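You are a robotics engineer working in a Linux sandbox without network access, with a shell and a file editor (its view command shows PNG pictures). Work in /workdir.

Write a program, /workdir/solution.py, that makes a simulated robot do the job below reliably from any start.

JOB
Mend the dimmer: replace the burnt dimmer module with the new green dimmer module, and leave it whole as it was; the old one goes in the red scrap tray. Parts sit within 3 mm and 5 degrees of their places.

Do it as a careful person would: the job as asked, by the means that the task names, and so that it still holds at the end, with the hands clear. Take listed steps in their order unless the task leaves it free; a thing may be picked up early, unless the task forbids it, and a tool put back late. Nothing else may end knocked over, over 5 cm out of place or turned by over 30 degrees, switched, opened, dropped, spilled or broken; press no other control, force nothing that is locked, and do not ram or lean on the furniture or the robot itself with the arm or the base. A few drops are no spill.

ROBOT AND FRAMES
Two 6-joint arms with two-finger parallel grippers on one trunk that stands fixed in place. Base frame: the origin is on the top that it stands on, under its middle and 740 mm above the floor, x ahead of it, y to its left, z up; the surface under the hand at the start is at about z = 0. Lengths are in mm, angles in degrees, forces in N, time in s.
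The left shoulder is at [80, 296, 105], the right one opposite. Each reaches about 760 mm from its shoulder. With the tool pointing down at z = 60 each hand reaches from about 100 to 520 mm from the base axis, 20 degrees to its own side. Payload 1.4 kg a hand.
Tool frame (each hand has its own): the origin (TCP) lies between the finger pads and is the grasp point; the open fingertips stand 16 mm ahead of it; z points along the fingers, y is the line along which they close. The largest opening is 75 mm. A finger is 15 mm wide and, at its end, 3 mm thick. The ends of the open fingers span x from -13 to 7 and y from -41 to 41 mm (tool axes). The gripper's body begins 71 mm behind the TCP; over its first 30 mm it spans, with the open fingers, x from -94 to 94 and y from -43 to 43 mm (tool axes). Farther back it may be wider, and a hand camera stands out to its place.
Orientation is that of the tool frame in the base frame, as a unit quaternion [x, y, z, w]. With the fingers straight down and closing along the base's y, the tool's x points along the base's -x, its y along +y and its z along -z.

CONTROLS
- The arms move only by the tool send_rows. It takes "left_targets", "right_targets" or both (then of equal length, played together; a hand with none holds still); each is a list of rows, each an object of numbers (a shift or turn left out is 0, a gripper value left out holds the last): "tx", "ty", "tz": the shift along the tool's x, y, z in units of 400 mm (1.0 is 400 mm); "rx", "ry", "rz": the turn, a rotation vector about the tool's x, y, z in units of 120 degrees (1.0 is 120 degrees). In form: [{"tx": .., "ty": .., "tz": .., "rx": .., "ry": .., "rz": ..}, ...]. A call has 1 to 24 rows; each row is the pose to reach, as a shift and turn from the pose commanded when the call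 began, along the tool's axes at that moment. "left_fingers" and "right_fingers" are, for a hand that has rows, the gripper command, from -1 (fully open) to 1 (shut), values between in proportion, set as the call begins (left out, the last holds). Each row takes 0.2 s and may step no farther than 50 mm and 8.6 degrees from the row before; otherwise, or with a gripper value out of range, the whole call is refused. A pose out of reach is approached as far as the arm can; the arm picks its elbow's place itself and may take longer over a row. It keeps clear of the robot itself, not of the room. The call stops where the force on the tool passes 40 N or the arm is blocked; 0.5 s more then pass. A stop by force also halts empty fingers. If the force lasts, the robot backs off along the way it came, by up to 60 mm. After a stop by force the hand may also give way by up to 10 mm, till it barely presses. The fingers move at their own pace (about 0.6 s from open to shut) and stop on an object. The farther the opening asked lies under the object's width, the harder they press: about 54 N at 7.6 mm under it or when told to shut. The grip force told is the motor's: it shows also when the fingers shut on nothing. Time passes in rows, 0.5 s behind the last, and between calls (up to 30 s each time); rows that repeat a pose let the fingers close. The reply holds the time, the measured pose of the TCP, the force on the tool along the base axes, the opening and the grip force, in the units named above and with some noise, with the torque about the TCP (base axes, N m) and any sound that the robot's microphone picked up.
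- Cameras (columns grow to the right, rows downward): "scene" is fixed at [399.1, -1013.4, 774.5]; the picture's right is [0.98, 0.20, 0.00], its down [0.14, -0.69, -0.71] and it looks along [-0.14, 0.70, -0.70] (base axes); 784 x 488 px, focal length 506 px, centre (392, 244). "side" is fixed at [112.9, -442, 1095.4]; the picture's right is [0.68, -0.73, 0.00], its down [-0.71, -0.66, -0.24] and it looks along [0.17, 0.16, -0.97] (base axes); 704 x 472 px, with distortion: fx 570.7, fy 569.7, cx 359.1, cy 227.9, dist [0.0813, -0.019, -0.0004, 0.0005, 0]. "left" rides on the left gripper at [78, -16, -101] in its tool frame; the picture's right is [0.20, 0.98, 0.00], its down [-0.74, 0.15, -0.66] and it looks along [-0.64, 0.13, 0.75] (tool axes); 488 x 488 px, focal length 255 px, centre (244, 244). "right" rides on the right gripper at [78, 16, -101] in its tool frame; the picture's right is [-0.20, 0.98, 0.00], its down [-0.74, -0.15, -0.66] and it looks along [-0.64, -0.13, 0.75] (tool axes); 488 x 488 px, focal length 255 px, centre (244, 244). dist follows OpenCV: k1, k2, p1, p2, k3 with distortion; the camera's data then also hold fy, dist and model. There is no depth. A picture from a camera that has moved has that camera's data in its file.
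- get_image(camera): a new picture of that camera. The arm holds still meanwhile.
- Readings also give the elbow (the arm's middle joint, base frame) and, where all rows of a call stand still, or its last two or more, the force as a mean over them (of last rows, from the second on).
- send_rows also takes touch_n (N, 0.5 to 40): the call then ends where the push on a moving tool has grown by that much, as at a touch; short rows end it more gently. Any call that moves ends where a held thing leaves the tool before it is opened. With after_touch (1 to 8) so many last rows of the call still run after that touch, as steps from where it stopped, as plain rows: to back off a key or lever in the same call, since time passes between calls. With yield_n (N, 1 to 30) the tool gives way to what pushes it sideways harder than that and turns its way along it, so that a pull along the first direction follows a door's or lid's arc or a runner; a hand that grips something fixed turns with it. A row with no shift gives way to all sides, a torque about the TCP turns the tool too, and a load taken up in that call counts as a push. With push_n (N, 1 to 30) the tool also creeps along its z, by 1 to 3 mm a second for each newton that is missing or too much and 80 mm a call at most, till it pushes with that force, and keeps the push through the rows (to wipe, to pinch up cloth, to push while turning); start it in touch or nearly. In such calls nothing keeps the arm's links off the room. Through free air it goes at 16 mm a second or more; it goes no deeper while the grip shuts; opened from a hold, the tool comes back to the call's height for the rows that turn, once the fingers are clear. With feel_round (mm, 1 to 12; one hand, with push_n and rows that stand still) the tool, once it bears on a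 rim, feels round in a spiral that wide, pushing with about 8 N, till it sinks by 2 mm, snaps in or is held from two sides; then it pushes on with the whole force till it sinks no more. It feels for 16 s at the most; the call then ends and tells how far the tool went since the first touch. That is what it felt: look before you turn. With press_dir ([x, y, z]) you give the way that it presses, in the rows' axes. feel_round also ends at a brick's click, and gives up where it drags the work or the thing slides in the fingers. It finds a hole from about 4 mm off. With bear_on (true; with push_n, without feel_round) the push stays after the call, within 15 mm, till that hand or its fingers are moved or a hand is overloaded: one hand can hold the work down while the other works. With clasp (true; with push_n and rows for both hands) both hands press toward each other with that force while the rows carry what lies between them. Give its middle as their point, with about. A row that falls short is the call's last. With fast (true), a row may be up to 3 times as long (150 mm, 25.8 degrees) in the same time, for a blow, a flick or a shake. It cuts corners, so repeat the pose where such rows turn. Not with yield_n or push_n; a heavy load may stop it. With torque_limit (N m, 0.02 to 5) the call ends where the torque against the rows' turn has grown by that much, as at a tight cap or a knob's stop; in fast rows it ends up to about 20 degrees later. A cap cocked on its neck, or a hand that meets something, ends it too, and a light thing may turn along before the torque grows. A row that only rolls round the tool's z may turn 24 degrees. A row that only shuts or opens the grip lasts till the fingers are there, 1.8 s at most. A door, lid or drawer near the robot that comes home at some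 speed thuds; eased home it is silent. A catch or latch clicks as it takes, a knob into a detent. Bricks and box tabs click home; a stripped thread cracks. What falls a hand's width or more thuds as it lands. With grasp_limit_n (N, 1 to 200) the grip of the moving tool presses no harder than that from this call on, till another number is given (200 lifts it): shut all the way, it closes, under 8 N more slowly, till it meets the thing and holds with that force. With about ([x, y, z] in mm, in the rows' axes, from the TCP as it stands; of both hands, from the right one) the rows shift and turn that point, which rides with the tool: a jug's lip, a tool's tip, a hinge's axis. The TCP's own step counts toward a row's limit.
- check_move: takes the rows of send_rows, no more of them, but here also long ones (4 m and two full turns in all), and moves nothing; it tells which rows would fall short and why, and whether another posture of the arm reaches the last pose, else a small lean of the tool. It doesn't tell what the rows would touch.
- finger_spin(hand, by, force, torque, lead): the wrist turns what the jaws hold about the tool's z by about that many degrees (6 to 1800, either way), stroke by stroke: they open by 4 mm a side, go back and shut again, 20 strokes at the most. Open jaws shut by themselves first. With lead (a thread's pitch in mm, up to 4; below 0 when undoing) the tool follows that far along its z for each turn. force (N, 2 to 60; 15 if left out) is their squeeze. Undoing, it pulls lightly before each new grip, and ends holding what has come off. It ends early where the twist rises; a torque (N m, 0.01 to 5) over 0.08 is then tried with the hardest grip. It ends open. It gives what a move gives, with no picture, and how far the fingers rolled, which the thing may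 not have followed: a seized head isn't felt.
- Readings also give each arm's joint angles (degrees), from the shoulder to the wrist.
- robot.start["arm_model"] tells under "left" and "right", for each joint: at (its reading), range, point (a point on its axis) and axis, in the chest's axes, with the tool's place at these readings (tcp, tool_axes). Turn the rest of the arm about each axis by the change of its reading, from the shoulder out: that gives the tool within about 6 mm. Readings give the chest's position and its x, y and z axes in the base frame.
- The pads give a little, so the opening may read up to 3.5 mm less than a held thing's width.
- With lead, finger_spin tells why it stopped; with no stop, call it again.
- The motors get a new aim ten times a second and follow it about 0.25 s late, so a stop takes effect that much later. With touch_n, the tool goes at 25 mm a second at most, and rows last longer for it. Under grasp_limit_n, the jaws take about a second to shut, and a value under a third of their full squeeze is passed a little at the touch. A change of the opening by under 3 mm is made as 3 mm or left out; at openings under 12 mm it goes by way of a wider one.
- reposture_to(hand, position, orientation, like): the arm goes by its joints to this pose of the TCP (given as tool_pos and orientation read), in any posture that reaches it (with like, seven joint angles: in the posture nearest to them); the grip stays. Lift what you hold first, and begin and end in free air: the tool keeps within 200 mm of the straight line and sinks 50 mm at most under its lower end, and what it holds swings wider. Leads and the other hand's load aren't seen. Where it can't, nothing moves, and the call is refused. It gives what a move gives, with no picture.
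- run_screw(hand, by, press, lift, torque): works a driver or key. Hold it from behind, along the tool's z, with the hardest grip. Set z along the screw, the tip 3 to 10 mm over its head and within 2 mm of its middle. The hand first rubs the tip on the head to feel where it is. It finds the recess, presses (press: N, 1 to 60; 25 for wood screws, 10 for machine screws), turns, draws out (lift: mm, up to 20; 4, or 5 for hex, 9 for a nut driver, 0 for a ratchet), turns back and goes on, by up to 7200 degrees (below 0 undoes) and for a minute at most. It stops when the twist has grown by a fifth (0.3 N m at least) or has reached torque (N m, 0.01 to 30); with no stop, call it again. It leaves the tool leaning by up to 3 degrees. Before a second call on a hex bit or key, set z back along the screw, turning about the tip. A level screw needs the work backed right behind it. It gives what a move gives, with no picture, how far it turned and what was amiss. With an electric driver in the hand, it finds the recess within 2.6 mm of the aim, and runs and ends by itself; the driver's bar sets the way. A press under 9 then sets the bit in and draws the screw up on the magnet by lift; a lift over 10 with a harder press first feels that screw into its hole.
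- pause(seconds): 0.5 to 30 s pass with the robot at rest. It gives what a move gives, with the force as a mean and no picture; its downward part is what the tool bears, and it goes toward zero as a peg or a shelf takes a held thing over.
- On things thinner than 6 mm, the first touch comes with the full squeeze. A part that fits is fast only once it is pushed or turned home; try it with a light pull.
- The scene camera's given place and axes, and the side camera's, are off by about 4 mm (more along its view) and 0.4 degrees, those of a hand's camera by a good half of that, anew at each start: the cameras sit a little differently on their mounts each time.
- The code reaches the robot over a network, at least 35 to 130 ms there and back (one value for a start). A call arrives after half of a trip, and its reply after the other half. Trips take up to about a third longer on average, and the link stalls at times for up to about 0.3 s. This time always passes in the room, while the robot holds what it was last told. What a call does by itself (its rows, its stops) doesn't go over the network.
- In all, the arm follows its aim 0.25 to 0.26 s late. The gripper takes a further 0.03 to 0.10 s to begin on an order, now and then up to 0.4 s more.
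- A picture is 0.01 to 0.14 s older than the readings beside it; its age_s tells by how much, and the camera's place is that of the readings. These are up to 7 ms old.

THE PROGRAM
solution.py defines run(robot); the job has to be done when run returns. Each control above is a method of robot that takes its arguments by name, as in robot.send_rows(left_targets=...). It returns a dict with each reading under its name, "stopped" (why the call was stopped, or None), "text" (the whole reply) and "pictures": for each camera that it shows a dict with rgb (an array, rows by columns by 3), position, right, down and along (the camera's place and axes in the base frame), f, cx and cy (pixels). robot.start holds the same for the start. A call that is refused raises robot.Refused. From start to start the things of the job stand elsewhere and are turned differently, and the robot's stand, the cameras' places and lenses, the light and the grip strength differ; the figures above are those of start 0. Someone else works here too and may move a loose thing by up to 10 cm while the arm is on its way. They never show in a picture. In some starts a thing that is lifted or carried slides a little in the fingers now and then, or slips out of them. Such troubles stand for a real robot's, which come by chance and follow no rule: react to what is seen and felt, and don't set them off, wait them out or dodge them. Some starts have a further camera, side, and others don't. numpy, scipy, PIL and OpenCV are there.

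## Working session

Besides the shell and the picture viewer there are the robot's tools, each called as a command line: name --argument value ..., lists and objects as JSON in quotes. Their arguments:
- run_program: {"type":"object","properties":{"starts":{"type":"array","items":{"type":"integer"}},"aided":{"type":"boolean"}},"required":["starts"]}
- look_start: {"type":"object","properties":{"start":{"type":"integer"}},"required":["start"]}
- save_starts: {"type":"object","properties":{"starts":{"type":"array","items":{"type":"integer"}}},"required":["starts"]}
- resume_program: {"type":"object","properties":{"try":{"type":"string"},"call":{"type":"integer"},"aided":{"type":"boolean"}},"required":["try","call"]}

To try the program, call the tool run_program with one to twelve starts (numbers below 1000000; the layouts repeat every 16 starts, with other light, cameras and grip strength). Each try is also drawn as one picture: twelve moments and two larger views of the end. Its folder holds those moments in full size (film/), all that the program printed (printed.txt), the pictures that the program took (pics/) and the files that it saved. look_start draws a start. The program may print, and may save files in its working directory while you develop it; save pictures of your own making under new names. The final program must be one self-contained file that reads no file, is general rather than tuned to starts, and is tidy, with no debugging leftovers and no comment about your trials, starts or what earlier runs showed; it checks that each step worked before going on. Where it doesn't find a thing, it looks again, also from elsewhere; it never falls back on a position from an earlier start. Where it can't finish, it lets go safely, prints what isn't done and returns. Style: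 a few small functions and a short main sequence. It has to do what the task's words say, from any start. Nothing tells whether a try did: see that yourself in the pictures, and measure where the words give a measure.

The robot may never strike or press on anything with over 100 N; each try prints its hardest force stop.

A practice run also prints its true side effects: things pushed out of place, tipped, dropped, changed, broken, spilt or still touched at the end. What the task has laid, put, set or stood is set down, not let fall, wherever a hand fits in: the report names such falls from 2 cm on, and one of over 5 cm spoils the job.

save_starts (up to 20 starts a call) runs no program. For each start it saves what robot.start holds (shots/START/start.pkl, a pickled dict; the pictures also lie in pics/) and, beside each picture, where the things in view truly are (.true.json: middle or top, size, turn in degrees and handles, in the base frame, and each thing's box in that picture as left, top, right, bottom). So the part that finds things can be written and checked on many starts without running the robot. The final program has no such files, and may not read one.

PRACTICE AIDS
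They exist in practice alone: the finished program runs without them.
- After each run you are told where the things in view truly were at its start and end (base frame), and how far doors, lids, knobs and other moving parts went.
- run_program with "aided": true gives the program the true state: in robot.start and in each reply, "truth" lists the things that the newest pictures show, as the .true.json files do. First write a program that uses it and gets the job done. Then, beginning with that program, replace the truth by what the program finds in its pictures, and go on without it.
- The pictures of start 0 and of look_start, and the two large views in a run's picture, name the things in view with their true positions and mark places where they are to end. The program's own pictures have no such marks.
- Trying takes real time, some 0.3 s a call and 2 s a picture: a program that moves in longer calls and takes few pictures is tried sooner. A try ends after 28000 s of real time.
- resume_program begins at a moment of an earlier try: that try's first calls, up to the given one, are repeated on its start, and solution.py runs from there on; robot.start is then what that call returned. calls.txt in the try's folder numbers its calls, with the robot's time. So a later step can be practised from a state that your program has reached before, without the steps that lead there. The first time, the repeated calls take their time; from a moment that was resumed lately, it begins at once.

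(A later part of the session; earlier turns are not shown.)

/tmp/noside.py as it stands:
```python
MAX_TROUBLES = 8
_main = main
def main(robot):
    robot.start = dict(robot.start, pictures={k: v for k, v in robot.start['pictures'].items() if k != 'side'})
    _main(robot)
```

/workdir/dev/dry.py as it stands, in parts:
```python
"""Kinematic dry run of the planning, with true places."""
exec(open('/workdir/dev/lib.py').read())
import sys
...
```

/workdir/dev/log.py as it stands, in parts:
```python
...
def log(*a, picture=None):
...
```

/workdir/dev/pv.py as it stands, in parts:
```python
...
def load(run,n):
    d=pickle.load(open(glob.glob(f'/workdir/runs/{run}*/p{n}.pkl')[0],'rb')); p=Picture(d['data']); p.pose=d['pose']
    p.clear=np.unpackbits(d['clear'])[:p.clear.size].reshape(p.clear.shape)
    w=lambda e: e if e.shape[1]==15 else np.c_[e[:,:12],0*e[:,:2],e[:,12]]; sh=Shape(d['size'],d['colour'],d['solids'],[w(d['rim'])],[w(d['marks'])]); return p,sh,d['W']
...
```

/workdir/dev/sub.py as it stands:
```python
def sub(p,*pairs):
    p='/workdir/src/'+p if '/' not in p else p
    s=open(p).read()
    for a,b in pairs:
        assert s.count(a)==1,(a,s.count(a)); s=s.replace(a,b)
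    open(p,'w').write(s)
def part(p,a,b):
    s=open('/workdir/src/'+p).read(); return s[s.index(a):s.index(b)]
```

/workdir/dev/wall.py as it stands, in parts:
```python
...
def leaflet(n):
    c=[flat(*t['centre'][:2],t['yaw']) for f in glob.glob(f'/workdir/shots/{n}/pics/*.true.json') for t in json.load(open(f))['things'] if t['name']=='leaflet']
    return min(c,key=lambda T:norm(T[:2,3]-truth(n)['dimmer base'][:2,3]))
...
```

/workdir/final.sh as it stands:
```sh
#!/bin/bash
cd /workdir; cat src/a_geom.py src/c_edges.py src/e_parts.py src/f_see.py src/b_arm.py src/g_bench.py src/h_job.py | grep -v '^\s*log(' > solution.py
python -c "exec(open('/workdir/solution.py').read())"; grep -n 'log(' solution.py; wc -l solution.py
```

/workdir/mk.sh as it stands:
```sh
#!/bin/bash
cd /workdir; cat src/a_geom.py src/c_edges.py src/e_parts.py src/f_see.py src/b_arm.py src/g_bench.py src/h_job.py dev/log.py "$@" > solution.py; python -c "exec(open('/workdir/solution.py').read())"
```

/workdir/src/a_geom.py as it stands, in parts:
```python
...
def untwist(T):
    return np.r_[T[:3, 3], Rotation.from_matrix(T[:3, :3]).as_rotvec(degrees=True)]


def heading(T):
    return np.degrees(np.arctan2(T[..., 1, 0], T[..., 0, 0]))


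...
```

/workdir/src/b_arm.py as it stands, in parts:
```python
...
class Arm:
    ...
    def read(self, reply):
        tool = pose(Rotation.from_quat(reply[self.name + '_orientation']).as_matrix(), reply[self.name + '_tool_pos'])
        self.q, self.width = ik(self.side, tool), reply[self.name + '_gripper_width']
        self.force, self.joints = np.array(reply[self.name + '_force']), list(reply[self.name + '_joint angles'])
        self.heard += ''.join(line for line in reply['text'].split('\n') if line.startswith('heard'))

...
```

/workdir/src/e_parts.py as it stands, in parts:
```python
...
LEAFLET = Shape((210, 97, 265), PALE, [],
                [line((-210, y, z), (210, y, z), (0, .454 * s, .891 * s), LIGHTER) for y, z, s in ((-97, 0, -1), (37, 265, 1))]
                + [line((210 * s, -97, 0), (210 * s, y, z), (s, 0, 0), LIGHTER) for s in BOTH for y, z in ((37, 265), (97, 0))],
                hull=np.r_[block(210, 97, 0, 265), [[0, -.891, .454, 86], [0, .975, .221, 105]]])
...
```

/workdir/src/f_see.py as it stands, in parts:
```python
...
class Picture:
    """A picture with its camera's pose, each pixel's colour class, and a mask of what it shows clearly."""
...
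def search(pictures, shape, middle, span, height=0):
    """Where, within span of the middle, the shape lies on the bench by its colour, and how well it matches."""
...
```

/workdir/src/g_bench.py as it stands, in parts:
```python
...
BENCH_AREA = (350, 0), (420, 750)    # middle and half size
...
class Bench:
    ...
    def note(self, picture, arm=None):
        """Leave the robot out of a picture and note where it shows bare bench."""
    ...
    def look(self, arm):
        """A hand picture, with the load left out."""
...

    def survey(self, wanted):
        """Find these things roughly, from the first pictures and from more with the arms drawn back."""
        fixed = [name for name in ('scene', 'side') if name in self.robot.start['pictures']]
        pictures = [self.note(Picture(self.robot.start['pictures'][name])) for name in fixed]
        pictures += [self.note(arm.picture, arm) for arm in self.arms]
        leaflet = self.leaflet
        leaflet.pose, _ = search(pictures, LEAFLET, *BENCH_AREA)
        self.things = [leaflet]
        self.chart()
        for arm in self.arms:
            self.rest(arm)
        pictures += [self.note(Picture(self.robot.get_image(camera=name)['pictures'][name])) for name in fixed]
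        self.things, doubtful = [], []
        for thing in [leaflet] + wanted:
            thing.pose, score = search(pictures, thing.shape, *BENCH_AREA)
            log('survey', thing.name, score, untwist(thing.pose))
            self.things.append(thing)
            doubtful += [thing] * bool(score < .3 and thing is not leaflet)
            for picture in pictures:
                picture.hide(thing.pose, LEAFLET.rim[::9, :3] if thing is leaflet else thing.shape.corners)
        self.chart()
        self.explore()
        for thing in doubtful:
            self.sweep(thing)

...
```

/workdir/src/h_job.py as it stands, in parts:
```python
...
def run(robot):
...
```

```bash
cd /workdir && python - <<'E'
exec(open('dev/sub.py').read())
sub('g_bench.py',('''    def survey(self, wanted):
        """Find these things roughly, from the first pictures and from more with the arms drawn back."""
        fixed = [name for name in ('scene', 'side') if name in self.robot.start['pictures']]
        pictures = [self.note(Picture(self.robot.start['pictures'][name])) for name in fixed]
        pictures += [self.note(arm.picture, arm) for arm in self.arms]
''','''    def overviews(self):
        """New pictures from the fixed cameras."""
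        names = [name for name in ('scene', 'side') if name in self.robot.start['pictures']]
        return [self.note(Picture(self.robot.get_image(camera=name)['pictures'][name])) for name in names]

    def survey(self, wanted):
        """Find these things roughly, from pictures of all cameras and from more with the arms drawn back."""
        pictures = self.overviews() + [self.note(arm.look(), arm) for arm in self.arms]
'''),('''        pictures += [self.note(Picture(self.robot.get_image(camera=name)['pictures'][name])) for name in fixed]
''','''        pictures += self.overviews()
'''))
E
sed -i 's/MAX_TROUBLES = 8/MAX_TROUBLES = 14/' /tmp/noside.py; ./mk.sh /tmp/noside.py; cp -r src old/src_087
```

```text
(no output)
```

run_program --starts '[352,512,24,18,137,654322,123457,600013]'

```text
start 352: the program ran to its end; ended at 867 s after 405 calls; force stops 0; side effects: none; picture: runs/087_start352/film.png
truly, at the start (base frame, mm): dimmer base middle [454.0, -552.0, 6.0], turned -72.0 degrees; green dimmer module middle [275.0, -348.0, 20.0], turned -43.0 degrees; dimmer cover middle [454.0, -552.0, 21.0], turned -72.0 degrees; dimmer knob middle [454.0, -552.0, 43.0], turned -72.0 degrees; red scrap tray top [175.0, -8.0, 4.0], turned -15.0 degrees; masking tape middle [359.0, 274.0, 13.0], turned 39.0 degrees; bench bin middle [246.0, 416.0, 30.0], turned -47.0 degrees; scrap tray middle [175.0, -8.0, 15.0], turned -15.0 degrees; leaflet middle [530.0, -25.0, 133.0], turned -60.0 degrees; bench bin middle [69.0, 593.0, 30.0], turned -43.0 degrees
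truly, at the end (base frame, mm): dimmer base middle [448.0, -551.0, 6.0], turned -76.0 degrees; green dimmer module middle [448.0, -551.0, 24.0], turned 104.0 degrees; dimmer cover middle [448.0, -551.0, 21.0], turned -76.0 degrees; dimmer knob middle [448.0, -551.0, 43.0], turned -74.0 degrees; burnt dimmer module middle [175.0, -9.0, 24.0], turned 165.0 degrees; red scrap tray top [175.0, -8.0, 4.0], turned -15.0 degrees; bench bin middle [246.0, 416.0, 30.0], turned -47.0 degrees; bench bin middle [69.0, 593.0, 30.0], turned -43.0 degrees; masking tape middle [359.0, 274.0, 13.0], turned 39.0 degrees
L13 take the knob off | trouble: the dimmer is not to be seen
L30 take the knob off | trouble: the left arm was stopped: stopped in row 18 (left hand): the arm was blocked; the commanded pose is now the measured one
L32 take the knob off | trouble: the dimmer is not to be seen
L152 put the burnt module in the tray | trouble: the right arm was stopped: stopped in row 11 (right hand): the held thing left the tool; the commanded pose is now the me
L159 put the burnt module in the tray | trouble: the burnt module is not to be seen
L212 fit the new module | trouble: the right arm was stopped: stopped in row 8 (right hand): the held thing left the tool; the commanded pose is now the mea
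calls 405 clock 866.6

start 512: the program ran to its end; ended at 514 s after 273 calls; force stops 0; side effects: none; picture: runs/087_start512/film.png
truly, at the start (base frame, mm): dimmer base middle [454.0, -552.0, 6.0], turned -72.0 degrees; green dimmer module middle [275.0, -348.0, 20.0], turned -43.0 degrees; dimmer cover middle [454.0, -552.0, 21.0], turned -72.0 degrees; dimmer knob middle [454.0, -552.0, 43.0], turned -72.0 degrees; red scrap tray top [175.0, -8.0, 4.0], turned -15.0 degrees; masking tape middle [359.0, 274.0, 13.0], turned 39.0 degrees; bench bin middle [246.0, 416.0, 30.0], turned -47.0 degrees; scrap tray middle [175.0, -8.0, 15.0], turned -15.0 degrees; leaflet middle [530.0, -25.0, 133.0], turned -60.0 degrees
truly, at the end (base frame, mm): dimmer base middle [449.0, -551.0, 6.0], turned -74.0 degrees; green dimmer module middle [449.0, -550.0, 24.0], turned 106.0 degrees; dimmer cover middle [449.0, -551.0, 21.0], turned -74.0 degrees; dimmer knob middle [449.0, -551.0, 43.0], turned -74.0 degrees; burnt dimmer module middle [178.0, -9.0, 24.0], turned 164.0 degrees; red scrap tray top [175.0, -8.0, 4.0], turned -15.0 degrees; bench bin middle [246.0, 416.0, 30.0], turned -47.0 degrees; bench bin middle [69.0, 593.0, 30.0], turned -43.0 degrees; masking tape middle [359.0, 274.0, 13.0], turned 39.0 degrees
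L43 take the knob off | trouble: the left arm was stopped: stopped in row 24 (left hand): the arm was blocked; the commanded pose is now the measured one
calls 273 clock 514.0

start 24: the program ran to its end; ended at 40 s after 65 calls; force stops 0; side effects: none; picture: runs/087_start24/film.png
truly, at the start (base frame, mm): dimmer base middle [337.0, -217.0, 6.0], turned -112.0 degrees; green dimmer module middle [398.0, -437.0, 20.0], turned 120.0 degrees; dimmer cover middle [337.0, -217.0, 21.0], turned -112.0 degrees; dimmer knob middle [337.0, -217.0, 43.0], turned -112.0 degrees; red scrap tray top [183.0, 23.0, 4.0], turned -32.0 degrees; masking tape middle [359.0, 274.0, 13.0], turned 39.0 degrees; bench bin middle [246.0, 416.0, 30.0], turned -47.0 degrees; leaflet middle [567.0, -46.0, 133.0], turned -48.0 degrees; scrap tray middle [183.0, 23.0, 15.0], turned -32.0 degrees
truly, at the end (base frame, mm): dimmer base middle [337.0, -217.0, 6.0], turned -112.0 degrees; green dimmer module middle [398.0, -437.0, 20.0], turned 120.0 degrees; dimmer cover middle [337.0, -217.0, 21.0], turned -112.0 degrees; dimmer knob middle [337.0, -217.0, 43.0], turned -112.0 degrees; red scrap tray top [183.0, 23.0, 4.0], turned -32.0 degrees; masking tape middle [359.0, 274.0, 13.0], turned 39.0 degrees; bench bin middle [246.0, 416.0, 30.0], turned -47.0 degrees; leaflet middle [567.0, -46.0, 133.0], turned -48.0 degrees; scrap tray middle [183.0, 23.0, 15.0], turned -32.0 degrees
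stopped early
L5 find the things | trouble: the left arm was stopped: stopped in row 5 (left hand): the arm was blocked (forearm on something outside); the commanded
L10 find the things | trouble: the left arm was stopped: stopped in row 4 (left hand): the arm was blocked; the commanded pose is now the measured one
L15 find the things | trouble: the left arm was stopped: stopped in row 4 (left hand): the arm was blocked (forearm on something outside); the commanded
L20 find the things | trouble: the left arm was stopped: stopped in row 4 (left hand): the arm was blocked; the commanded pose is now the measured one
L25 find the things | trouble: the left arm was stopped: stopped in row 4 (left hand): the arm was blocked; the commanded pose is now the measured one
L30 find the things | trouble: the left arm was stopped: stopped in row 5 (left hand): the arm was blocked (forearm on something outside); the commanded
L35 find the things | trouble: the left arm was stopped: stopped in row 4 (left hand): the arm was blocked; the commanded pose is now the measured one
L40 find the things | trouble: the left arm was stopped: stopped in row 3 (left hand): the arm was blocked; the commanded pose is now the measured one
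L45 find the things | trouble: the left arm was stopped: stopped in row 4 (left hand): the arm was blocked; the commanded pose is now the measured one
L50 find the things | trouble: the left arm was stopped: stopped in row 4 (left hand): the arm was blocked (forearm on something outside); the commanded
L55 find the things | trouble: the left arm was stopped: stopped in row 3 (left hand): the arm was blocked; the commanded pose is now the measured one
L60 find the things | trouble: the left arm was stopped: stopped in row 3 (left hand): the arm was blocked (forearm on something outside); the commanded
L62 find the things | not done: find the things, take the knob off, take the cover off, put the burnt module in the tray, fit the new module, fit the co
L66 find the things | trouble: the left arm was stopped: stopped in row 4 (left hand): the arm was blocked; the commanded pose is now the measured one
L71 find the things | trouble: the left arm was stopped: stopped in row 4 (left hand): the arm was blocked; the commanded pose is now the measured one
calls 65 clock 40.0

start 18: the program ran to its end; ended at 492 s after 258 calls; force stops 0; side effects: none; picture: runs/087_start18/film.png
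truly, at the start (base frame, mm): dimmer base middle [284.0, 252.0, 6.0], turned -55.0 degrees; green dimmer module middle [100.0, 54.0, 20.0], turned 103.0 degrees; dimmer cover middle [284.0, 252.0, 21.0], turned -55.0 degrees; dimmer knob middle [284.0, 252.0, 43.0], turned -55.0 degrees; red scrap tray top [503.0, 394.0, 4.0], turned -135.0 degrees; scrap tray middle [503.0, 394.0, 15.0], turned -135.0 degrees; leaflet middle [551.0, -29.0, 133.0], turned -150.0 degrees; bench bin middle [274.0, -458.0, 30.0], turned -133.0 degrees
truly, at the end (base frame, mm): dimmer base middle [287.0, 246.0, 6.0], turned -55.0 degrees; green dimmer module middle [287.0, 246.0, 24.0], turned 125.0 degrees; dimmer cover middle [287.0, 246.0, 21.0], turned -55.0 degrees; dimmer knob middle [287.0, 246.0, 43.0], turned -57.0 degrees; burnt dimmer module middle [495.0, 384.0, 24.0], turned -106.0 degrees; red scrap tray top [503.0, 394.0, 4.0], turned -135.0 degrees; bench bin middle [274.0, -458.0, 30.0], turned -133.0 degrees; leaflet middle [551.0, -29.0, 133.0], turned -150.0 degrees; scrap tray middle [503.0, 394.0, 15.0], turned -135.0 degrees
L143 fit the cover | trouble: the cover has moved
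calls 258 clock 491.6

start 137: the program ran to its end; ended at 451 s after 232 calls; force stops 1, the hardest at 40 N; side effects: none; picture: runs/087_start137/film.png
truly, at the start (base frame, mm): dimmer base middle [207.0, -42.0, 6.0], turned -50.0 degrees; green dimmer module middle [289.0, -404.0, 20.0], turned -138.0 degrees; dimmer cover middle [207.0, -42.0, 21.0], turned -50.0 degrees; dimmer knob middle [207.0, -42.0, 43.0], turned -50.0 degrees; red scrap tray top [211.0, 200.0, 4.0], turned -125.0 degrees; scrap tray middle [211.0, 200.0, 15.0], turned -125.0 degrees; leaflet middle [495.0, -50.0, 133.0], turned -90.0 degrees; masking tape middle [648.0, 290.0, 13.0], turned -6.0 degrees; bench bin middle [668.0, 470.0, 30.0], turned -92.0 degrees; bench bin middle [668.0, -530.0, 30.0], turned -88.0 degrees
truly, at the end (base frame, mm): dimmer base middle [200.0, -37.0, 6.0], turned -49.0 degrees; green dimmer module middle [200.0, -37.0, 24.0], turned 131.0 degrees; dimmer cover middle [200.0, -37.0, 21.0], turned -49.0 degrees; dimmer knob middle [200.0, -37.0, 43.0], turned -49.0 degrees; burnt dimmer module middle [212.0, 202.0, 24.0], turned 55.0 degrees; red scrap tray top [211.0, 200.0, 4.0], turned -125.0 degrees; scrap tray middle [211.0, 200.0, 15.0], turned -125.0 degrees
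calls 232 clock 450.9

start 654322: the program ran to its end; ended at 499 s after 262 calls; force stops 0; side effects: none; picture: runs/087_start654322/film.png
truly, at the start (base frame, mm): dimmer base middle [284.0, 252.0, 6.0], turned -55.0 degrees; green dimmer module middle [100.0, 54.0, 20.0], turned 103.0 degrees; dimmer cover middle [284.0, 252.0, 21.0], turned -55.0 degrees; dimmer knob middle [284.0, 252.0, 43.0], turned -55.0 degrees; red scrap tray top [503.0, 394.0, 4.0], turned -135.0 degrees; scrap tray middle [503.0, 394.0, 15.0], turned -135.0 degrees; leaflet middle [551.0, -29.0, 133.0], turned -150.0 degrees; bench bin middle [274.0, -458.0, 30.0], turned -133.0 degrees
truly, at the end (base frame, mm): dimmer base middle [282.0, 248.0, 6.0], turned -55.0 degrees; green dimmer module middle [282.0, 247.0, 24.0], turned 125.0 degrees; dimmer cover middle [282.0, 248.0, 21.0], turned -54.0 degrees; dimmer knob middle [282.0, 248.0, 43.0], turned -55.0 degrees; burnt dimmer module middle [490.0, 387.0, 24.0], turned -105.0 degrees; red scrap tray top [503.0, 394.0, 4.0], turned -135.0 degrees; bench bin middle [274.0, -458.0, 30.0], turned -133.0 degrees; scrap tray middle [503.0, 394.0, 15.0], turned -135.0 degrees; leaflet middle [551.0, -29.0, 133.0], turned -150.0 degrees
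L94 fit the new module | trouble: the new module is not to be seen
L108 fit the new module | trouble: the right arm was stopped: stopped in row 7 (right hand): the held thing left the tool; the commanded pose is now the mea
calls 262 clock 499.2

start 123457: the program ran to its end; ended at 434 s after 232 calls; force stops 0; side effects: none; picture: runs/087_start123457/film.png
truly, at the start (base frame, mm): dimmer base middle [224.0, 183.0, 6.0], turned -127.0 degrees; green dimmer module middle [222.0, -40.0, 20.0], turned -120.0 degrees; dimmer cover middle [224.0, 183.0, 21.0], turned -127.0 degrees; dimmer knob middle [224.0, 183.0, 43.0], turned -127.0 degrees; red scrap tray top [123.0, 561.0, 4.0], turned -80.0 degrees; leaflet middle [496.0, 109.0, 133.0], turned -98.0 degrees; bench bin middle [668.0, -280.0, 30.0], turned -88.0 degrees; masking tape middle [648.0, 540.0, 13.0], turned -6.0 degrees; scrap tray middle [123.0, 561.0, 15.0], turned -80.0 degrees
truly, at the end (base frame, mm): dimmer base middle [225.0, 182.0, 6.0], turned -126.0 degrees; green dimmer module middle [226.0, 182.0, 24.0], turned 54.0 degrees; dimmer cover middle [225.0, 182.0, 21.0], turned -126.0 degrees; dimmer knob middle [225.0, 182.0, 43.0], turned -127.0 degrees; burnt dimmer module middle [122.0, 557.0, 24.0], turned 160.0 degrees; red scrap tray top [123.0, 561.0, 4.0], turned -80.0 degrees; scrap tray middle [123.0, 561.0, 15.0], turned -80.0 degrees
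L126 fit the cover | trouble: the cover has moved
calls 232 clock 433.9

start 600013: the program ran to its end; ended at 554 s after 284 calls; force stops 0; side effects: none; picture: runs/087_start600013/film.png
truly, at the start (base frame, mm): dimmer base middle [365.0, 284.0, 6.0], turned 24.0 degrees; green dimmer module middle [435.0, 413.0, 20.0], turned -78.0 degrees; dimmer cover middle [365.0, 284.0, 21.0], turned 24.0 degrees; dimmer knob middle [365.0, 284.0, 43.0], turned 24.0 degrees; red scrap tray top [134.0, 113.0, 4.0], turned 71.0 degrees; scrap tray middle [134.0, 113.0, 15.0], turned 71.0 degrees; leaflet middle [66.0, 574.0, 133.0], turned 42.0 degrees
truly, at the end (base frame, mm): dimmer base middle [362.0, 282.0, 6.0], turned 22.0 degrees; green dimmer module middle [362.0, 282.0, 24.0], turned 22.0 degrees; dimmer cover middle [362.0, 282.0, 21.0], turned 22.0 degrees; dimmer knob middle [362.0, 282.0, 43.0], turned 34.0 degrees; burnt dimmer module middle [136.0, 113.0, 24.0], turned 131.0 degrees; red scrap tray top [134.0, 113.0, 4.0], turned 71.0 degrees; leaflet middle [66.0, 574.0, 133.0], turned 42.0 degrees
L175 fit the knob | trouble: the knob has moved
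calls 284 clock 554.3
```

```bash
cd /workdir; sed -n 1,12p runs/087_start24/log.txt | cut -c1-150; sed -n 36,46p runs/087_start512/log.txt | cut -c1-150;  sed -n 24,33p runs/087_start352/log.txt | cut -c1-150; cat > /tmp/t11.py <<'E'
exec(open('/workdir/dev/lib.py').read())
from multiprocessing import Pool
D=pickle.load(open('/tmp/leaf2.pkl','rb')); Ws={s%16:W for s,_,W,_ in D}
def res(ps,W):
    T,sc=search(ps,LEAFLET,*BENCH_AREA); return round(sc,2),int(norm((T-W)[:2,3])),int(abs(heading(inv(W)@T)))
def g(f):
    s=int(f.split('start')[1].split('/')[0]); ps=[]
    for d in pickle.load(open(f,'rb')):
        p=Picture.__new__(Picture); p.__dict__.update(d); ps.append(p)
    return f"{f.split('/')[-2]} first {res(ps[:3],Ws[s%16])} all {res(ps,Ws[s%16])} level only {res(ps[:4]+ps[6:7],Ws[s%16])}"
def d(i):
    s,ps,W,_=D[i]; return s,res(ps[:3],W),res(ps,W)[0]
with Pool(2) as p:
    print('\n'.join(p.map(g,sorted(glob.glob('/workdir/runs/08[23]_*/gl.pkl')))).replace('np.float64',''))
    R=p.map(d,range(len(D))); print([(s,r) for s,r,_ in R if r[0]<.33].__repr__().replace('np.float64',''), 'least with side',min(r[2] for r in R))
E
timeout 570 python /tmp/t11.py
```

```text
STEP find the things  call 2 t 1.6
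  travel left spread 20 least 29.63 ends 29.63 high 0.0 
      !! 6 send_rows [] stopped in row 5 (left hand): the arm was blocked (forearm on something outside); the commanded pose is now the measured one
  stop [ 0.4 -0.3  0. ] [-0.01  0.   -0.    0.   -0.11 -0.01] 
trouble: the left arm was stopped: stopped in row 5 (left hand): the arm was blocked (forearm on something outside); the commanded pose is now the mea
    at call 6
  travel left spread 20 least 29.63 ends 29.63 high 0.0 
      !! 11 send_rows [] stopped in row 4 (left hand): the arm was blocked; the commanded pose is now the measured one
  stop [ 0.2  0.1 -0.3] [-0.01 -0.    0.    0.   -0.   -0.01] 
trouble: the left arm was stopped: stopped in row 4 (left hand): the arm was blocked; the commanded pose is now the measured one
    at call 11
  travel left spread 20 least 29.63 ends 29.63 high 0.0 
  travel right spread 20 least 30.64 ends 31.8 high 53.95 
  lower [-0.74 -1.7   2.46] [-0.7  0.1  1.6] 
  lower [-0.73 -1.3   2.06] [-0.7  0.   7.1] 
  travel right spread 20 least 16.45 ends 16.45 high 0.0 
  travel left spread 20 least 13.22 ends 13.22 high 0.0 
      !! 50 send_rows [] stopped in row 24 (left hand): the arm was blocked; the commanded pose is now the measured one
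  stop [ 0.4  0.3 -0.9] [-0.6   0.39  0.2  -0.02  0.9  -0.34] 
trouble: the left arm was stopped: stopped in row 24 (left hand): the arm was blocked; the commanded pose is now the measured one
    at call 50
station right 3000 10.66 7.04 [240. 150.  90.] False [ 0.6   0.22 -0.77] 
station left 3000 19.23 25.23 [ 238.74 -211.75   59.85] True [-0.64 -0.   -0.77] 
  travel right spread 20 least 29.63 ends 29.63 high 0.0 
  travel left spread 20 least 21.63 ends 21.63 high 0.0 
  spot dimmer 0.35 [438.58  77.33 -11.68  -0.49  -0.19  28.36] [p4]
  travel left spread 20 least 12.28 ends 12.28 high 0.0 
      !! 35 send_rows [] stopped in row 18 (left hand): the arm was blocked; the commanded pose is now the measured one
  stop [ 0.1  0.1 -0.3] [-0.1   0.69 -0.92  0.53 -0.13  0.22] 
trouble: the left arm was stopped: stopped in row 18 (left hand): the arm was blocked; the commanded pose is now the measured one
    at call 35
trouble: the dimmer is not to be seen
    at call 35
082_start11 first ((0.47), 6, 0) all ((0.5), 5, 0) level only ((0.47), 6, 0)
082_start13 first ((0.27), 24, 0) all ((0.27), 24, 0) level only ((0.26), 24, 0)
082_start15 first ((0.43), 6, 0) all ((0.47), 2, 0) level only ((0.44), 5, 0)
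082_start2 first ((0.31), 13, 0) all ((0.33), 12, 1) level only ((0.33), 13, 1)
082_start20 first ((0.43), 17, 3) all ((0.55), 15, 0) level only ((0.47), 17, 2)
082_start21 first ((0.38), 11, 0) all ((0.62), 12, 0) level only ((0.47), 11, 0)
082_start22 first ((0.54), 6, 0) all ((0.53), 5, 2) level only ((0.51), 6, 2)
082_start24 first ((0.12), 784, 175) all ((0.42), 16, 1) level only ((0.31), 16, 1)
082_start336 first ((0.29), 13, 0) all ((0.31), 11, 0) level only ((0.3), 10, 0)
082_start512 first ((0.36), 7, 0) all ((0.36), 8, 0) level only ((0.36), 8, 0)
082_start5230 first ((0.25), 6, 0) all ((0.62), 11, 1) level only ((0.45), 10, 0)
082_start548 first ((0.45), 22, 1) all ((0.56), 5, 1) level only ((0.5), 7, 1)
083_start11 first ((0.47), 6, 0) all ((0.5), 7, 0) level only ((0.48), 7, 0)
083_start13 first ((0.27), 24, 0) all ((0.19), 801, 179) level only ((0.27), 24, 0)
083_start2 first ((0.31), 13, 0) all ((0.42), 36, 1) level only ((0.35), 13, 1)
083_start20 first ((0.43), 17, 3) all ((0.61), 17, 1) level only ((0.5), 13, 1)
083_start24 first ((0.12), 784, 175) all ((0.42), 15, 1) level only ((0.27), 3, 7)
083_start336 first ((0.29), 13, 0) all ((0.29), 395, 18) level only ((0.34), 96, 4)
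083_start512 first ((0.36), 7, 0) all ((0.36), 402, 19) level only ((0.36), 7, 0)
083_start548 first ((0.45), 22, 1) all ((0.56), 12, 1) level only ((0.48), 6, 1)
[(1, ((0.29), 3, 0)), (2, ((0.31), 13, 2)), (12, ((0.29), 9, 0)), (13, ((0.26), 23, 0)), (14, ((0.28), 10, 0)), (17, ((0.27), 2, 0)), (24, ((0.19), 8, 2)), (26, ((0.3), 22, 1)), (336, ((0.3), 12, 0)), (2001, ((0.3), 8, 0)), (5230, ((0.26), 4, 0)), (512347, ((0.28), 14, 0))] least with side 0.4
```

```bash
cd /workdir && python - <<'E'
import glob,collections
for f in sorted(glob.glob('runs/0[5-8]*/log.txt')):
    t=open(f).read(); c=[sum(l.startswith('trouble') and 'blocked' in l for l in s.split('\n')) for s in t.split('STEP')]
    if max(c)>=2: print(f[5:-8],c,'not done' in t, len(c))
E
sed -n '/def attempt/,/def empty_hands/p' src/h_job.py; sed -n '/def survey/,/def clearance/p' src/g_bench.py
```

```text
052_start320 [0, 0, 0, 0, 0, 0, 2] False 7
053_start336 [0, 8] False 2
078_start512 [0, 0, 2] False 3
080_start20 [0, 8] False 2
080_start548 [0, 4] False 2
084_start24 [0, 2, 0, 0, 0, 0, 0, 0, 0, 0] False 10
087_start24 [0, 14] True 2
    def attempt(self, step, *things):
        """Whether the step worked, within a few tries."""
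        trouble = None
        for count in range(12):
            self.whim = 15 * min(max(0, count - 1), 4)
            try:
                if trouble:
                    self.recover()
                if count in (3, 6, 9):
                    self.empty_hands()
                if isinstance(trouble, Lost):
                    self.find(trouble.thing, trouble.far)
                step(*things)
                return True
            except (Trouble, ValueError, self.robot.Refused) as error:
                trouble = error
                print('trouble:', trouble)
                log('TROUBLE', trouble)
        return False

    def empty_hands(self):
    def survey(self, wanted):
        """Find these things roughly, from pictures of all cameras and from more with the arms drawn back."""
        pictures = self.overviews() + [self.note(arm.look(), arm) for arm in self.arms]
        leaflet = self.leaflet
        leaflet.pose, _ = search(pictures, LEAFLET, *BENCH_AREA)
        self.things = [leaflet]
        self.chart()
        for arm in self.arms:
            self.rest(arm)
        pictures += self.overviews()
        self.things, doubtful = [], []
        for thing in [leaflet] + wanted:
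            thing.pose, score = search(pictures, thing.shape, *BENCH_AREA)
            log('survey', thing.name, score, untwist(thing.pose))
            self.things.append(thing)
            doubtful += [thing] * bool(score < .3 and thing is not leaflet)
            for picture in pictures:
                picture.hide(thing.pose, LEAFLET.rim[::9, :3] if thing is leaflet else thing.shape.corners)
        self.chart()
        self.explore()
        for thing in doubtful:
            self.sweep(thing)

    def clearance(self, arm, q, beside=(), opening=75):
```

```bash
cd /workdir && python - <<'E'
exec(open('dev/sub.py').read())
sub('g_bench.py',
('''    def survey(self, wanted):
''','''    def glances(self, arm):
        """Hand pictures ahead and to both sides, with the arm raised but not swung."""
        for roll in (arm.q[5], -60, 60):
            arm.run([np.array([arm.q[0], -10, 80, 85, 0, roll])])
            yield self.note(arm.look(), arm)

    def survey(self, wanted):
'''),
('''        leaflet = self.leaflet
        leaflet.pose, _ = search(pictures, LEAFLET, *BENCH_AREA)
''','''        leaflet, glances = self.leaflet, []
        leaflet.pose, score = search(pictures, LEAFLET, *BENCH_AREA)
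        if score < .23:
            glances = [picture for arm in self.arms for picture in self.glances(arm)]
            leaflet.pose, score = search(pictures + glances, LEAFLET, *BENCH_AREA)
        log('leaflet', score, len(glances), untwist(leaflet.pose))
'''),
('''            thing.pose, score = search(pictures, thing.shape, *BENCH_AREA)
            log('survey\'''','''            thing.pose, score = search(pictures + glances * (thing is leaflet), thing.shape, *BENCH_AREA)
            log('survey\''''))
sub('h_job.py',('''        """Whether the step worked, within a few tries."""
        trouble = None
''','''        """Whether the step worked within a few tries; an arm that keeps being blocked ends them early."""
        trouble, blocks = None, 0
'''),('''                trouble = error
                print('trouble:', trouble)
                log('TROUBLE', trouble)
''','''                trouble, blocks = error, blocks + ('blocked' in str(error))
                print('trouble:', trouble)
                log('TROUBLE', trouble)
                if blocks == 4:
                    break
'''))
E
./mk.sh /tmp/noside.py; rm -rf old/src_088; cp -r src old/src_088
```

```text
(no output)
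```

run_program --starts '[24,600,601,603,606,616]'

```text
start 24: the program ran to its end; ended at 532 s after 278 calls; force stops 0; side effects: none; picture: runs/088_start24/film.png
truly, at the start (base frame, mm): dimmer base middle [337.0, -217.0, 6.0], turned -112.0 degrees; green dimmer module middle [398.0, -437.0, 20.0], turned 120.0 degrees; dimmer cover middle [337.0, -217.0, 21.0], turned -112.0 degrees; dimmer knob middle [337.0, -217.0, 43.0], turned -112.0 degrees; red scrap tray top [183.0, 23.0, 4.0], turned -32.0 degrees; masking tape middle [359.0, 274.0, 13.0], turned 39.0 degrees; bench bin middle [246.0, 416.0, 30.0], turned -47.0 degrees; leaflet middle [567.0, -46.0, 133.0], turned -48.0 degrees; scrap tray middle [183.0, 23.0, 15.0], turned -32.0 degrees
truly, at the end (base frame, mm): dimmer base middle [334.0, -215.0, 6.0], turned -113.0 degrees; green dimmer module middle [334.0, -215.0, 24.0], turned 67.0 degrees; dimmer cover middle [334.0, -215.0, 21.0], turned -113.0 degrees; dimmer knob middle [334.0, -215.0, 43.0], turned -112.0 degrees; burnt dimmer module middle [180.0, 20.0, 24.0], turned 178.0 degrees; red scrap tray top [183.0, 23.0, 4.0], turned -32.0 degrees; masking tape middle [359.0, 274.0, 13.0], turned 39.0 degrees; bench bin middle [246.0, 416.0, 30.0], turned -47.0 degrees; scrap tray middle [183.0, 23.0, 15.0], turned -32.0 degrees
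L111 fit the new module | trouble: the new module has moved
calls 278 clock 532.4

start 600: the program ran to its end; ended at 466 s after 239 calls; force stops 0; side effects: none; picture: runs/088_start600/film.png
truly, at the start (base frame, mm): dimmer base middle [337.0, -217.0, 6.0], turned -112.0 degrees; green dimmer module middle [398.0, -437.0, 20.0], turned 120.0 degrees; dimmer cover middle [337.0, -217.0, 21.0], turned -112.0 degrees; dimmer knob middle [337.0, -217.0, 43.0], turned -112.0 degrees; red scrap tray top [183.0, 23.0, 4.0], turned -32.0 degrees; masking tape middle [359.0, 274.0, 13.0], turned 39.0 degrees; bench bin middle [246.0, 416.0, 30.0], turned -47.0 degrees; leaflet middle [567.0, -46.0, 133.0], turned -48.0 degrees; scrap tray middle [183.0, 23.0, 15.0], turned -32.0 degrees
truly, at the end (base frame, mm): dimmer base middle [334.0, -221.0, 6.0], turned -112.0 degrees; green dimmer module middle [334.0, -221.0, 24.0], turned 69.0 degrees; dimmer cover middle [334.0, -221.0, 21.0], turned -112.0 degrees; dimmer knob middle [334.0, -221.0, 43.0], turned -110.0 degrees; burnt dimmer module middle [183.0, 22.0, 24.0], turned 176.0 degrees; red scrap tray top [183.0, 23.0, 4.0], turned -32.0 degrees; masking tape middle [359.0, 274.0, 13.0], turned 39.0 degrees; bench bin middle [246.0, 416.0, 30.0], turned -47.0 degrees; scrap tray middle [183.0, 23.0, 15.0], turned -32.0 degrees; leaflet middle [567.0, -46.0, 133.0], turned -48.0 degrees
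L194 put the dimmer back | trouble: the dimmer is not clearly seen in the fingers
calls 239 clock 466.4

start 601: the program ran to its end; ended at 431 s after 216 calls; force stops 0; side effects: none; picture: runs/088_start601/film.png
truly, at the start (base frame, mm): dimmer base middle [207.0, -42.0, 6.0], turned -50.0 degrees; green dimmer module middle [289.0, -404.0, 20.0], turned -138.0 degrees; dimmer cover middle [207.0, -42.0, 21.0], turned -50.0 degrees; dimmer knob middle [207.0, -42.0, 43.0], turned -50.0 degrees; red scrap tray top [211.0, 200.0, 4.0], turned -125.0 degrees; scrap tray middle [211.0, 200.0, 15.0], turned -125.0 degrees; leaflet middle [495.0, -50.0, 133.0], turned -90.0 degrees; masking tape middle [648.0, 290.0, 13.0], turned -6.0 degrees; bench bin middle [668.0, 470.0, 30.0], turned -92.0 degrees; bench bin middle [668.0, -530.0, 30.0], turned -88.0 degrees
truly, at the end (base frame, mm): dimmer base middle [211.0, -45.0, 6.0], turned -49.0 degrees; green dimmer module middle [211.0, -45.0, 24.0], turned 131.0 degrees; dimmer cover middle [211.0, -45.0, 21.0], turned -49.0 degrees; dimmer knob middle [211.0, -45.0, 43.0], turned -48.0 degrees; burnt dimmer module middle [210.0, 197.0, 24.0], turned 56.0 degrees; red scrap tray top [211.0, 200.0, 4.0], turned -125.0 degrees; scrap tray middle [211.0, 200.0, 15.0], turned -125.0 degrees
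L92 fit the new module | trouble: the new module has moved
calls 216 clock 431.2

start 603: the program ran to its end; ended at 592 s after 299 calls; force stops 0; side effects: none; picture: runs/088_start603/film.png
truly, at the start (base frame, mm): dimmer base middle [372.0, -249.0, 6.0], turned -109.0 degrees; green dimmer module middle [484.0, -344.0, 20.0], turned 158.0 degrees; dimmer cover middle [372.0, -249.0, 21.0], turned -109.0 degrees; dimmer knob middle [372.0, -249.0, 43.0], turned -109.0 degrees; red scrap tray top [278.0, -85.0, 4.0], turned 33.0 degrees; masking tape middle [288.0, 416.0, 13.0], turned 39.0 degrees; scrap tray middle [278.0, -85.0, 15.0], turned 33.0 degrees; bench bin middle [175.0, 557.0, 30.0], turned -47.0 degrees; leaflet middle [506.0, 69.0, 133.0], turned -43.0 degrees
truly, at the end (base frame, mm): dimmer base middle [385.0, -242.0, 6.0], turned -109.0 degrees; green dimmer module middle [385.0, -242.0, 24.0], turned -109.0 degrees; dimmer cover middle [385.0, -242.0, 21.0], turned -109.0 degrees; dimmer knob middle [385.0, -242.0, 43.0], turned -111.0 degrees; burnt dimmer module middle [265.0, -92.0, 24.0], turned -177.0 degrees; red scrap tray top [278.0, -85.0, 4.0], turned 33.0 degrees; bench bin middle [175.0, 557.0, 30.0], turned -47.0 degrees; masking tape middle [288.0, 416.0, 13.0], turned 39.0 degrees
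L108 fit the new module | trouble: the right arm was stopped: stopped in row 6 (right hand): the held thing left the tool; the commanded pose is now the mea
L147 fit the cover | trouble: the left arm was stopped: stopped in row 8 (left hand): the held thing left the tool; the commanded pose is now the measu
calls 299 clock 592.4

start 606: the program ran to its end; ended at 404 s after 221 calls; force stops 0; side effects: none; picture: runs/088_start606/film.png
truly, at the start (base frame, mm): dimmer base middle [220.0, 228.0, 6.0], turned -112.0 degrees; green dimmer module middle [408.0, 60.0, 20.0], turned 39.0 degrees; dimmer cover middle [220.0, 228.0, 21.0], turned -112.0 degrees; dimmer knob middle [220.0, 228.0, 43.0], turned -112.0 degrees; red scrap tray top [258.0, 492.0, 4.0], turned -80.0 degrees; leaflet middle [629.0, 170.0, 133.0], turned -78.0 degrees; scrap tray middle [258.0, 492.0, 15.0], turned -80.0 degrees; bench bin middle [718.0, -330.0, 30.0], turned -88.0 degrees; masking tape middle [698.0, 490.0, 13.0], turned -6.0 degrees
truly, at the end (base frame, mm): dimmer base middle [220.0, 220.0, 6.0], turned -112.0 degrees; green dimmer module middle [220.0, 220.0, 24.0], turned 68.0 degrees; dimmer cover middle [220.0, 220.0, 21.0], turned -112.0 degrees; dimmer knob middle [220.0, 220.0, 43.0], turned -112.0 degrees; burnt dimmer module middle [258.0, 492.0, 24.0], turned -49.0 degrees; red scrap tray top [258.0, 492.0, 4.0], turned -80.0 degrees; scrap tray middle [258.0, 492.0, 15.0], turned -80.0 degrees
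L30 take the knob off | trouble: the left arm was stopped: stopped in row 15 (left hand): the held thing left the tool; the commanded pose is now the meas
calls 221 clock 404.0

start 616: the program ran to its end; ended at 469 s after 238 calls; force stops 0; side effects: none; picture: runs/088_start616/film.png
truly, at the start (base frame, mm): dimmer base middle [337.0, -217.0, 6.0], turned -112.0 degrees; green dimmer module middle [398.0, -437.0, 20.0], turned 120.0 degrees; dimmer cover middle [337.0, -217.0, 21.0], turned -112.0 degrees; dimmer knob middle [337.0, -217.0, 43.0], turned -112.0 degrees; red scrap tray top [183.0, 23.0, 4.0], turned -32.0 degrees; masking tape middle [359.0, 274.0, 13.0], turned 39.0 degrees; bench bin middle [246.0, 416.0, 30.0], turned -47.0 degrees; leaflet middle [567.0, -46.0, 133.0], turned -48.0 degrees; scrap tray middle [183.0, 23.0, 15.0], turned -32.0 degrees
truly, at the end (base frame, mm): dimmer base middle [335.0, -213.0, 6.0], turned -112.0 degrees; green dimmer module middle [335.0, -214.0, 24.0], turned -112.0 degrees; dimmer cover middle [335.0, -213.0, 21.0], turned -112.0 degrees; dimmer knob middle [335.0, -213.0, 43.0], turned -113.0 degrees; burnt dimmer module middle [185.0, 26.0, 24.0], turned -1.0 degrees; red scrap tray top [183.0, 23.0, 4.0], turned -32.0 degrees; masking tape middle [359.0, 274.0, 13.0], turned 39.0 degrees; bench bin middle [246.0, 416.0, 30.0], turned -47.0 degrees; scrap tray middle [183.0, 23.0, 15.0], turned -32.0 degrees; leaflet middle [567.0, -46.0, 133.0], turned -48.0 degrees
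calls 238 clock 469.0
```

```bash
cd /workdir && ./final.sh && wc -l solution.py && python3 -c "import ast;ast.parse(open('solution.py').read());print('ok')" && diff <(cat old/solution_081.py) solution.py | head -400
```

```text
198:        r, g, b = np.log(self.smooth + 4).transpose(2, 0, 1)
1404 solution.py
1404 solution.py
ok
239c239
<     kind = np.full(8, 2)
---
>     kind, out = np.full(8, 2), edges[:, 6:9]
241c241,244
<     inside, outside = (kind[picture.classes(poses, edges[:, :3] + s * margin * edges[:, 6:9])] for s in BOTH)
---
>     if shape is LEAFLET:    # a sheet may be seen edge-on, so step across the line of sight
>         across = np.cross((inv(poses) @ picture.pose)[:, None, :3, 3] - edges[:, :3], edges[:, 3:6])
>         out = across * np.sign((across * out).sum(-1, keepdims=True)) / norm(across, axis=-1, keepdims=True)
>     inside, outside = (kind[picture.classes(poses, edges[:, :3] + s * margin * out)] for s in BOTH)
243c246,247
<     if shape is LEAFLET:    # it faces the robot
---
>     if shape is LEAFLET:    # its back lies in shade, and it faces the robot
>         score += .3 * ((inside == 2) & (outside == 1)).mean(-1)
642a647
>                 picture.hide_balls(np.linspace(*links(each.side, each.q)[0][:2], 8), np.full(8, 34))
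684a690,700
>     def overviews(self):
>         """New pictures from the fixed cameras."""
>         names = [name for name in ('scene', 'side') if name in self.robot.start['pictures']]
>         return [self.note(Picture(self.robot.get_image(camera=name)['pictures'][name])) for name in names]
> 
>     def glances(self, arm):
>         """Hand pictures ahead and to both sides, with the arm raised but not swung."""
>         for roll in (arm.q[5], -60, 60):
>             arm.run([np.array([arm.q[0], -10, 80, 85, 0, roll])])
>             yield self.note(arm.look(), arm)
> 
686,691c702,708
<         """Find these things roughly, from the first pictures and from more with the arms drawn back."""
<         fixed = [name for name in ('scene', 'side') if name in self.robot.start['pictures']]
<         pictures = [self.note(Picture(self.robot.start['pictures'][name])) for name in fixed]
<         pictures += [self.note(arm.picture, arm) for arm in self.arms]
<         leaflet = self.leaflet
<         leaflet.pose, _ = search(pictures, LEAFLET, *BENCH_AREA)
---
>         """Find these things roughly, from pictures of all cameras and from more with the arms drawn back."""
>         pictures = self.overviews() + [self.note(arm.look(), arm) for arm in self.arms]
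>         leaflet, glances = self.leaflet, []
>         leaflet.pose, score = search(pictures, LEAFLET, *BENCH_AREA)
>         if score < .23:
>             glances = [picture for arm in self.arms for picture in self.glances(arm)]
>             leaflet.pose, score = search(pictures + glances, LEAFLET, *BENCH_AREA)
696c713
<         pictures += [self.note(Picture(self.robot.get_image(camera=name)['pictures'][name])) for name in fixed]
---
>         pictures += self.overviews()
699c716
<             thing.pose, score = search(pictures, thing.shape, *BENCH_AREA)
---
>             thing.pose, score = search(pictures + glances * (thing is leaflet), thing.shape, *BENCH_AREA)
801c818,819
<                 if elsewhere[1] > share + .1 * (share > .75):
---
>                 sliver = len(edges_in_view(picture, thing.shape, elsewhere[0])) < len(thing.shape.rim) / 4
>                 if elsewhere[1] > share + .1 * (share > .75) and not sliver:
1050,1051c1068,1070
<         self.holder, self.ear = arm, inv(self.dimmer.pose) @ arm.pose
<         if not self.spot(self.look(arm), self.dimmer, 30) or norm((inv(self.dimmer.pose) @ arm.pose - hold)[:3, 3]) > 7:
---
>         found, share = best_fit(self.look(arm), self.dimmer.shape, arm.pose @ inv(hold))
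>         self.holder, self.ear = arm, inv(found) @ arm.pose
>         if share < .75 or norm((self.ear - hold)[:3, 3]) > 7:
1053d1071
<         self.ear = inv(self.dimmer.pose) @ arm.pose
1213c1231
<         """Line the load up at the first pose of the way, follow the rest, and try again until it has entered."""
---
>         """Line the load up at the first pose of the way, follow the rest, and try again, deeper, until it has entered."""
1215c1233
<         for _ in range(8):
---
>         for deeper in (0, 3, 6) * 3:
1217c1235
<             arm.glide(*self.dimmer.pose @ shift(*bias) @ way[1:] @ inv(arm.held), pace=3)
---
>             arm.glide(*self.dimmer.pose @ shift(*bias, -deeper) @ way[1:] @ inv(arm.held), pace=3)
1337,1338c1355,1356
<         """Whether the step worked, within a few tries."""
<         trouble = None
---
>         """Whether the step worked within a few tries; an arm that keeps being blocked ends them early."""
>         trouble, blocks = None, 0
1351c1369
<                 trouble = error
---
>                 trouble, blocks = error, blocks + ('blocked' in str(error))
1352a1371,1372
>                 if blocks == 4:
>                     break
```

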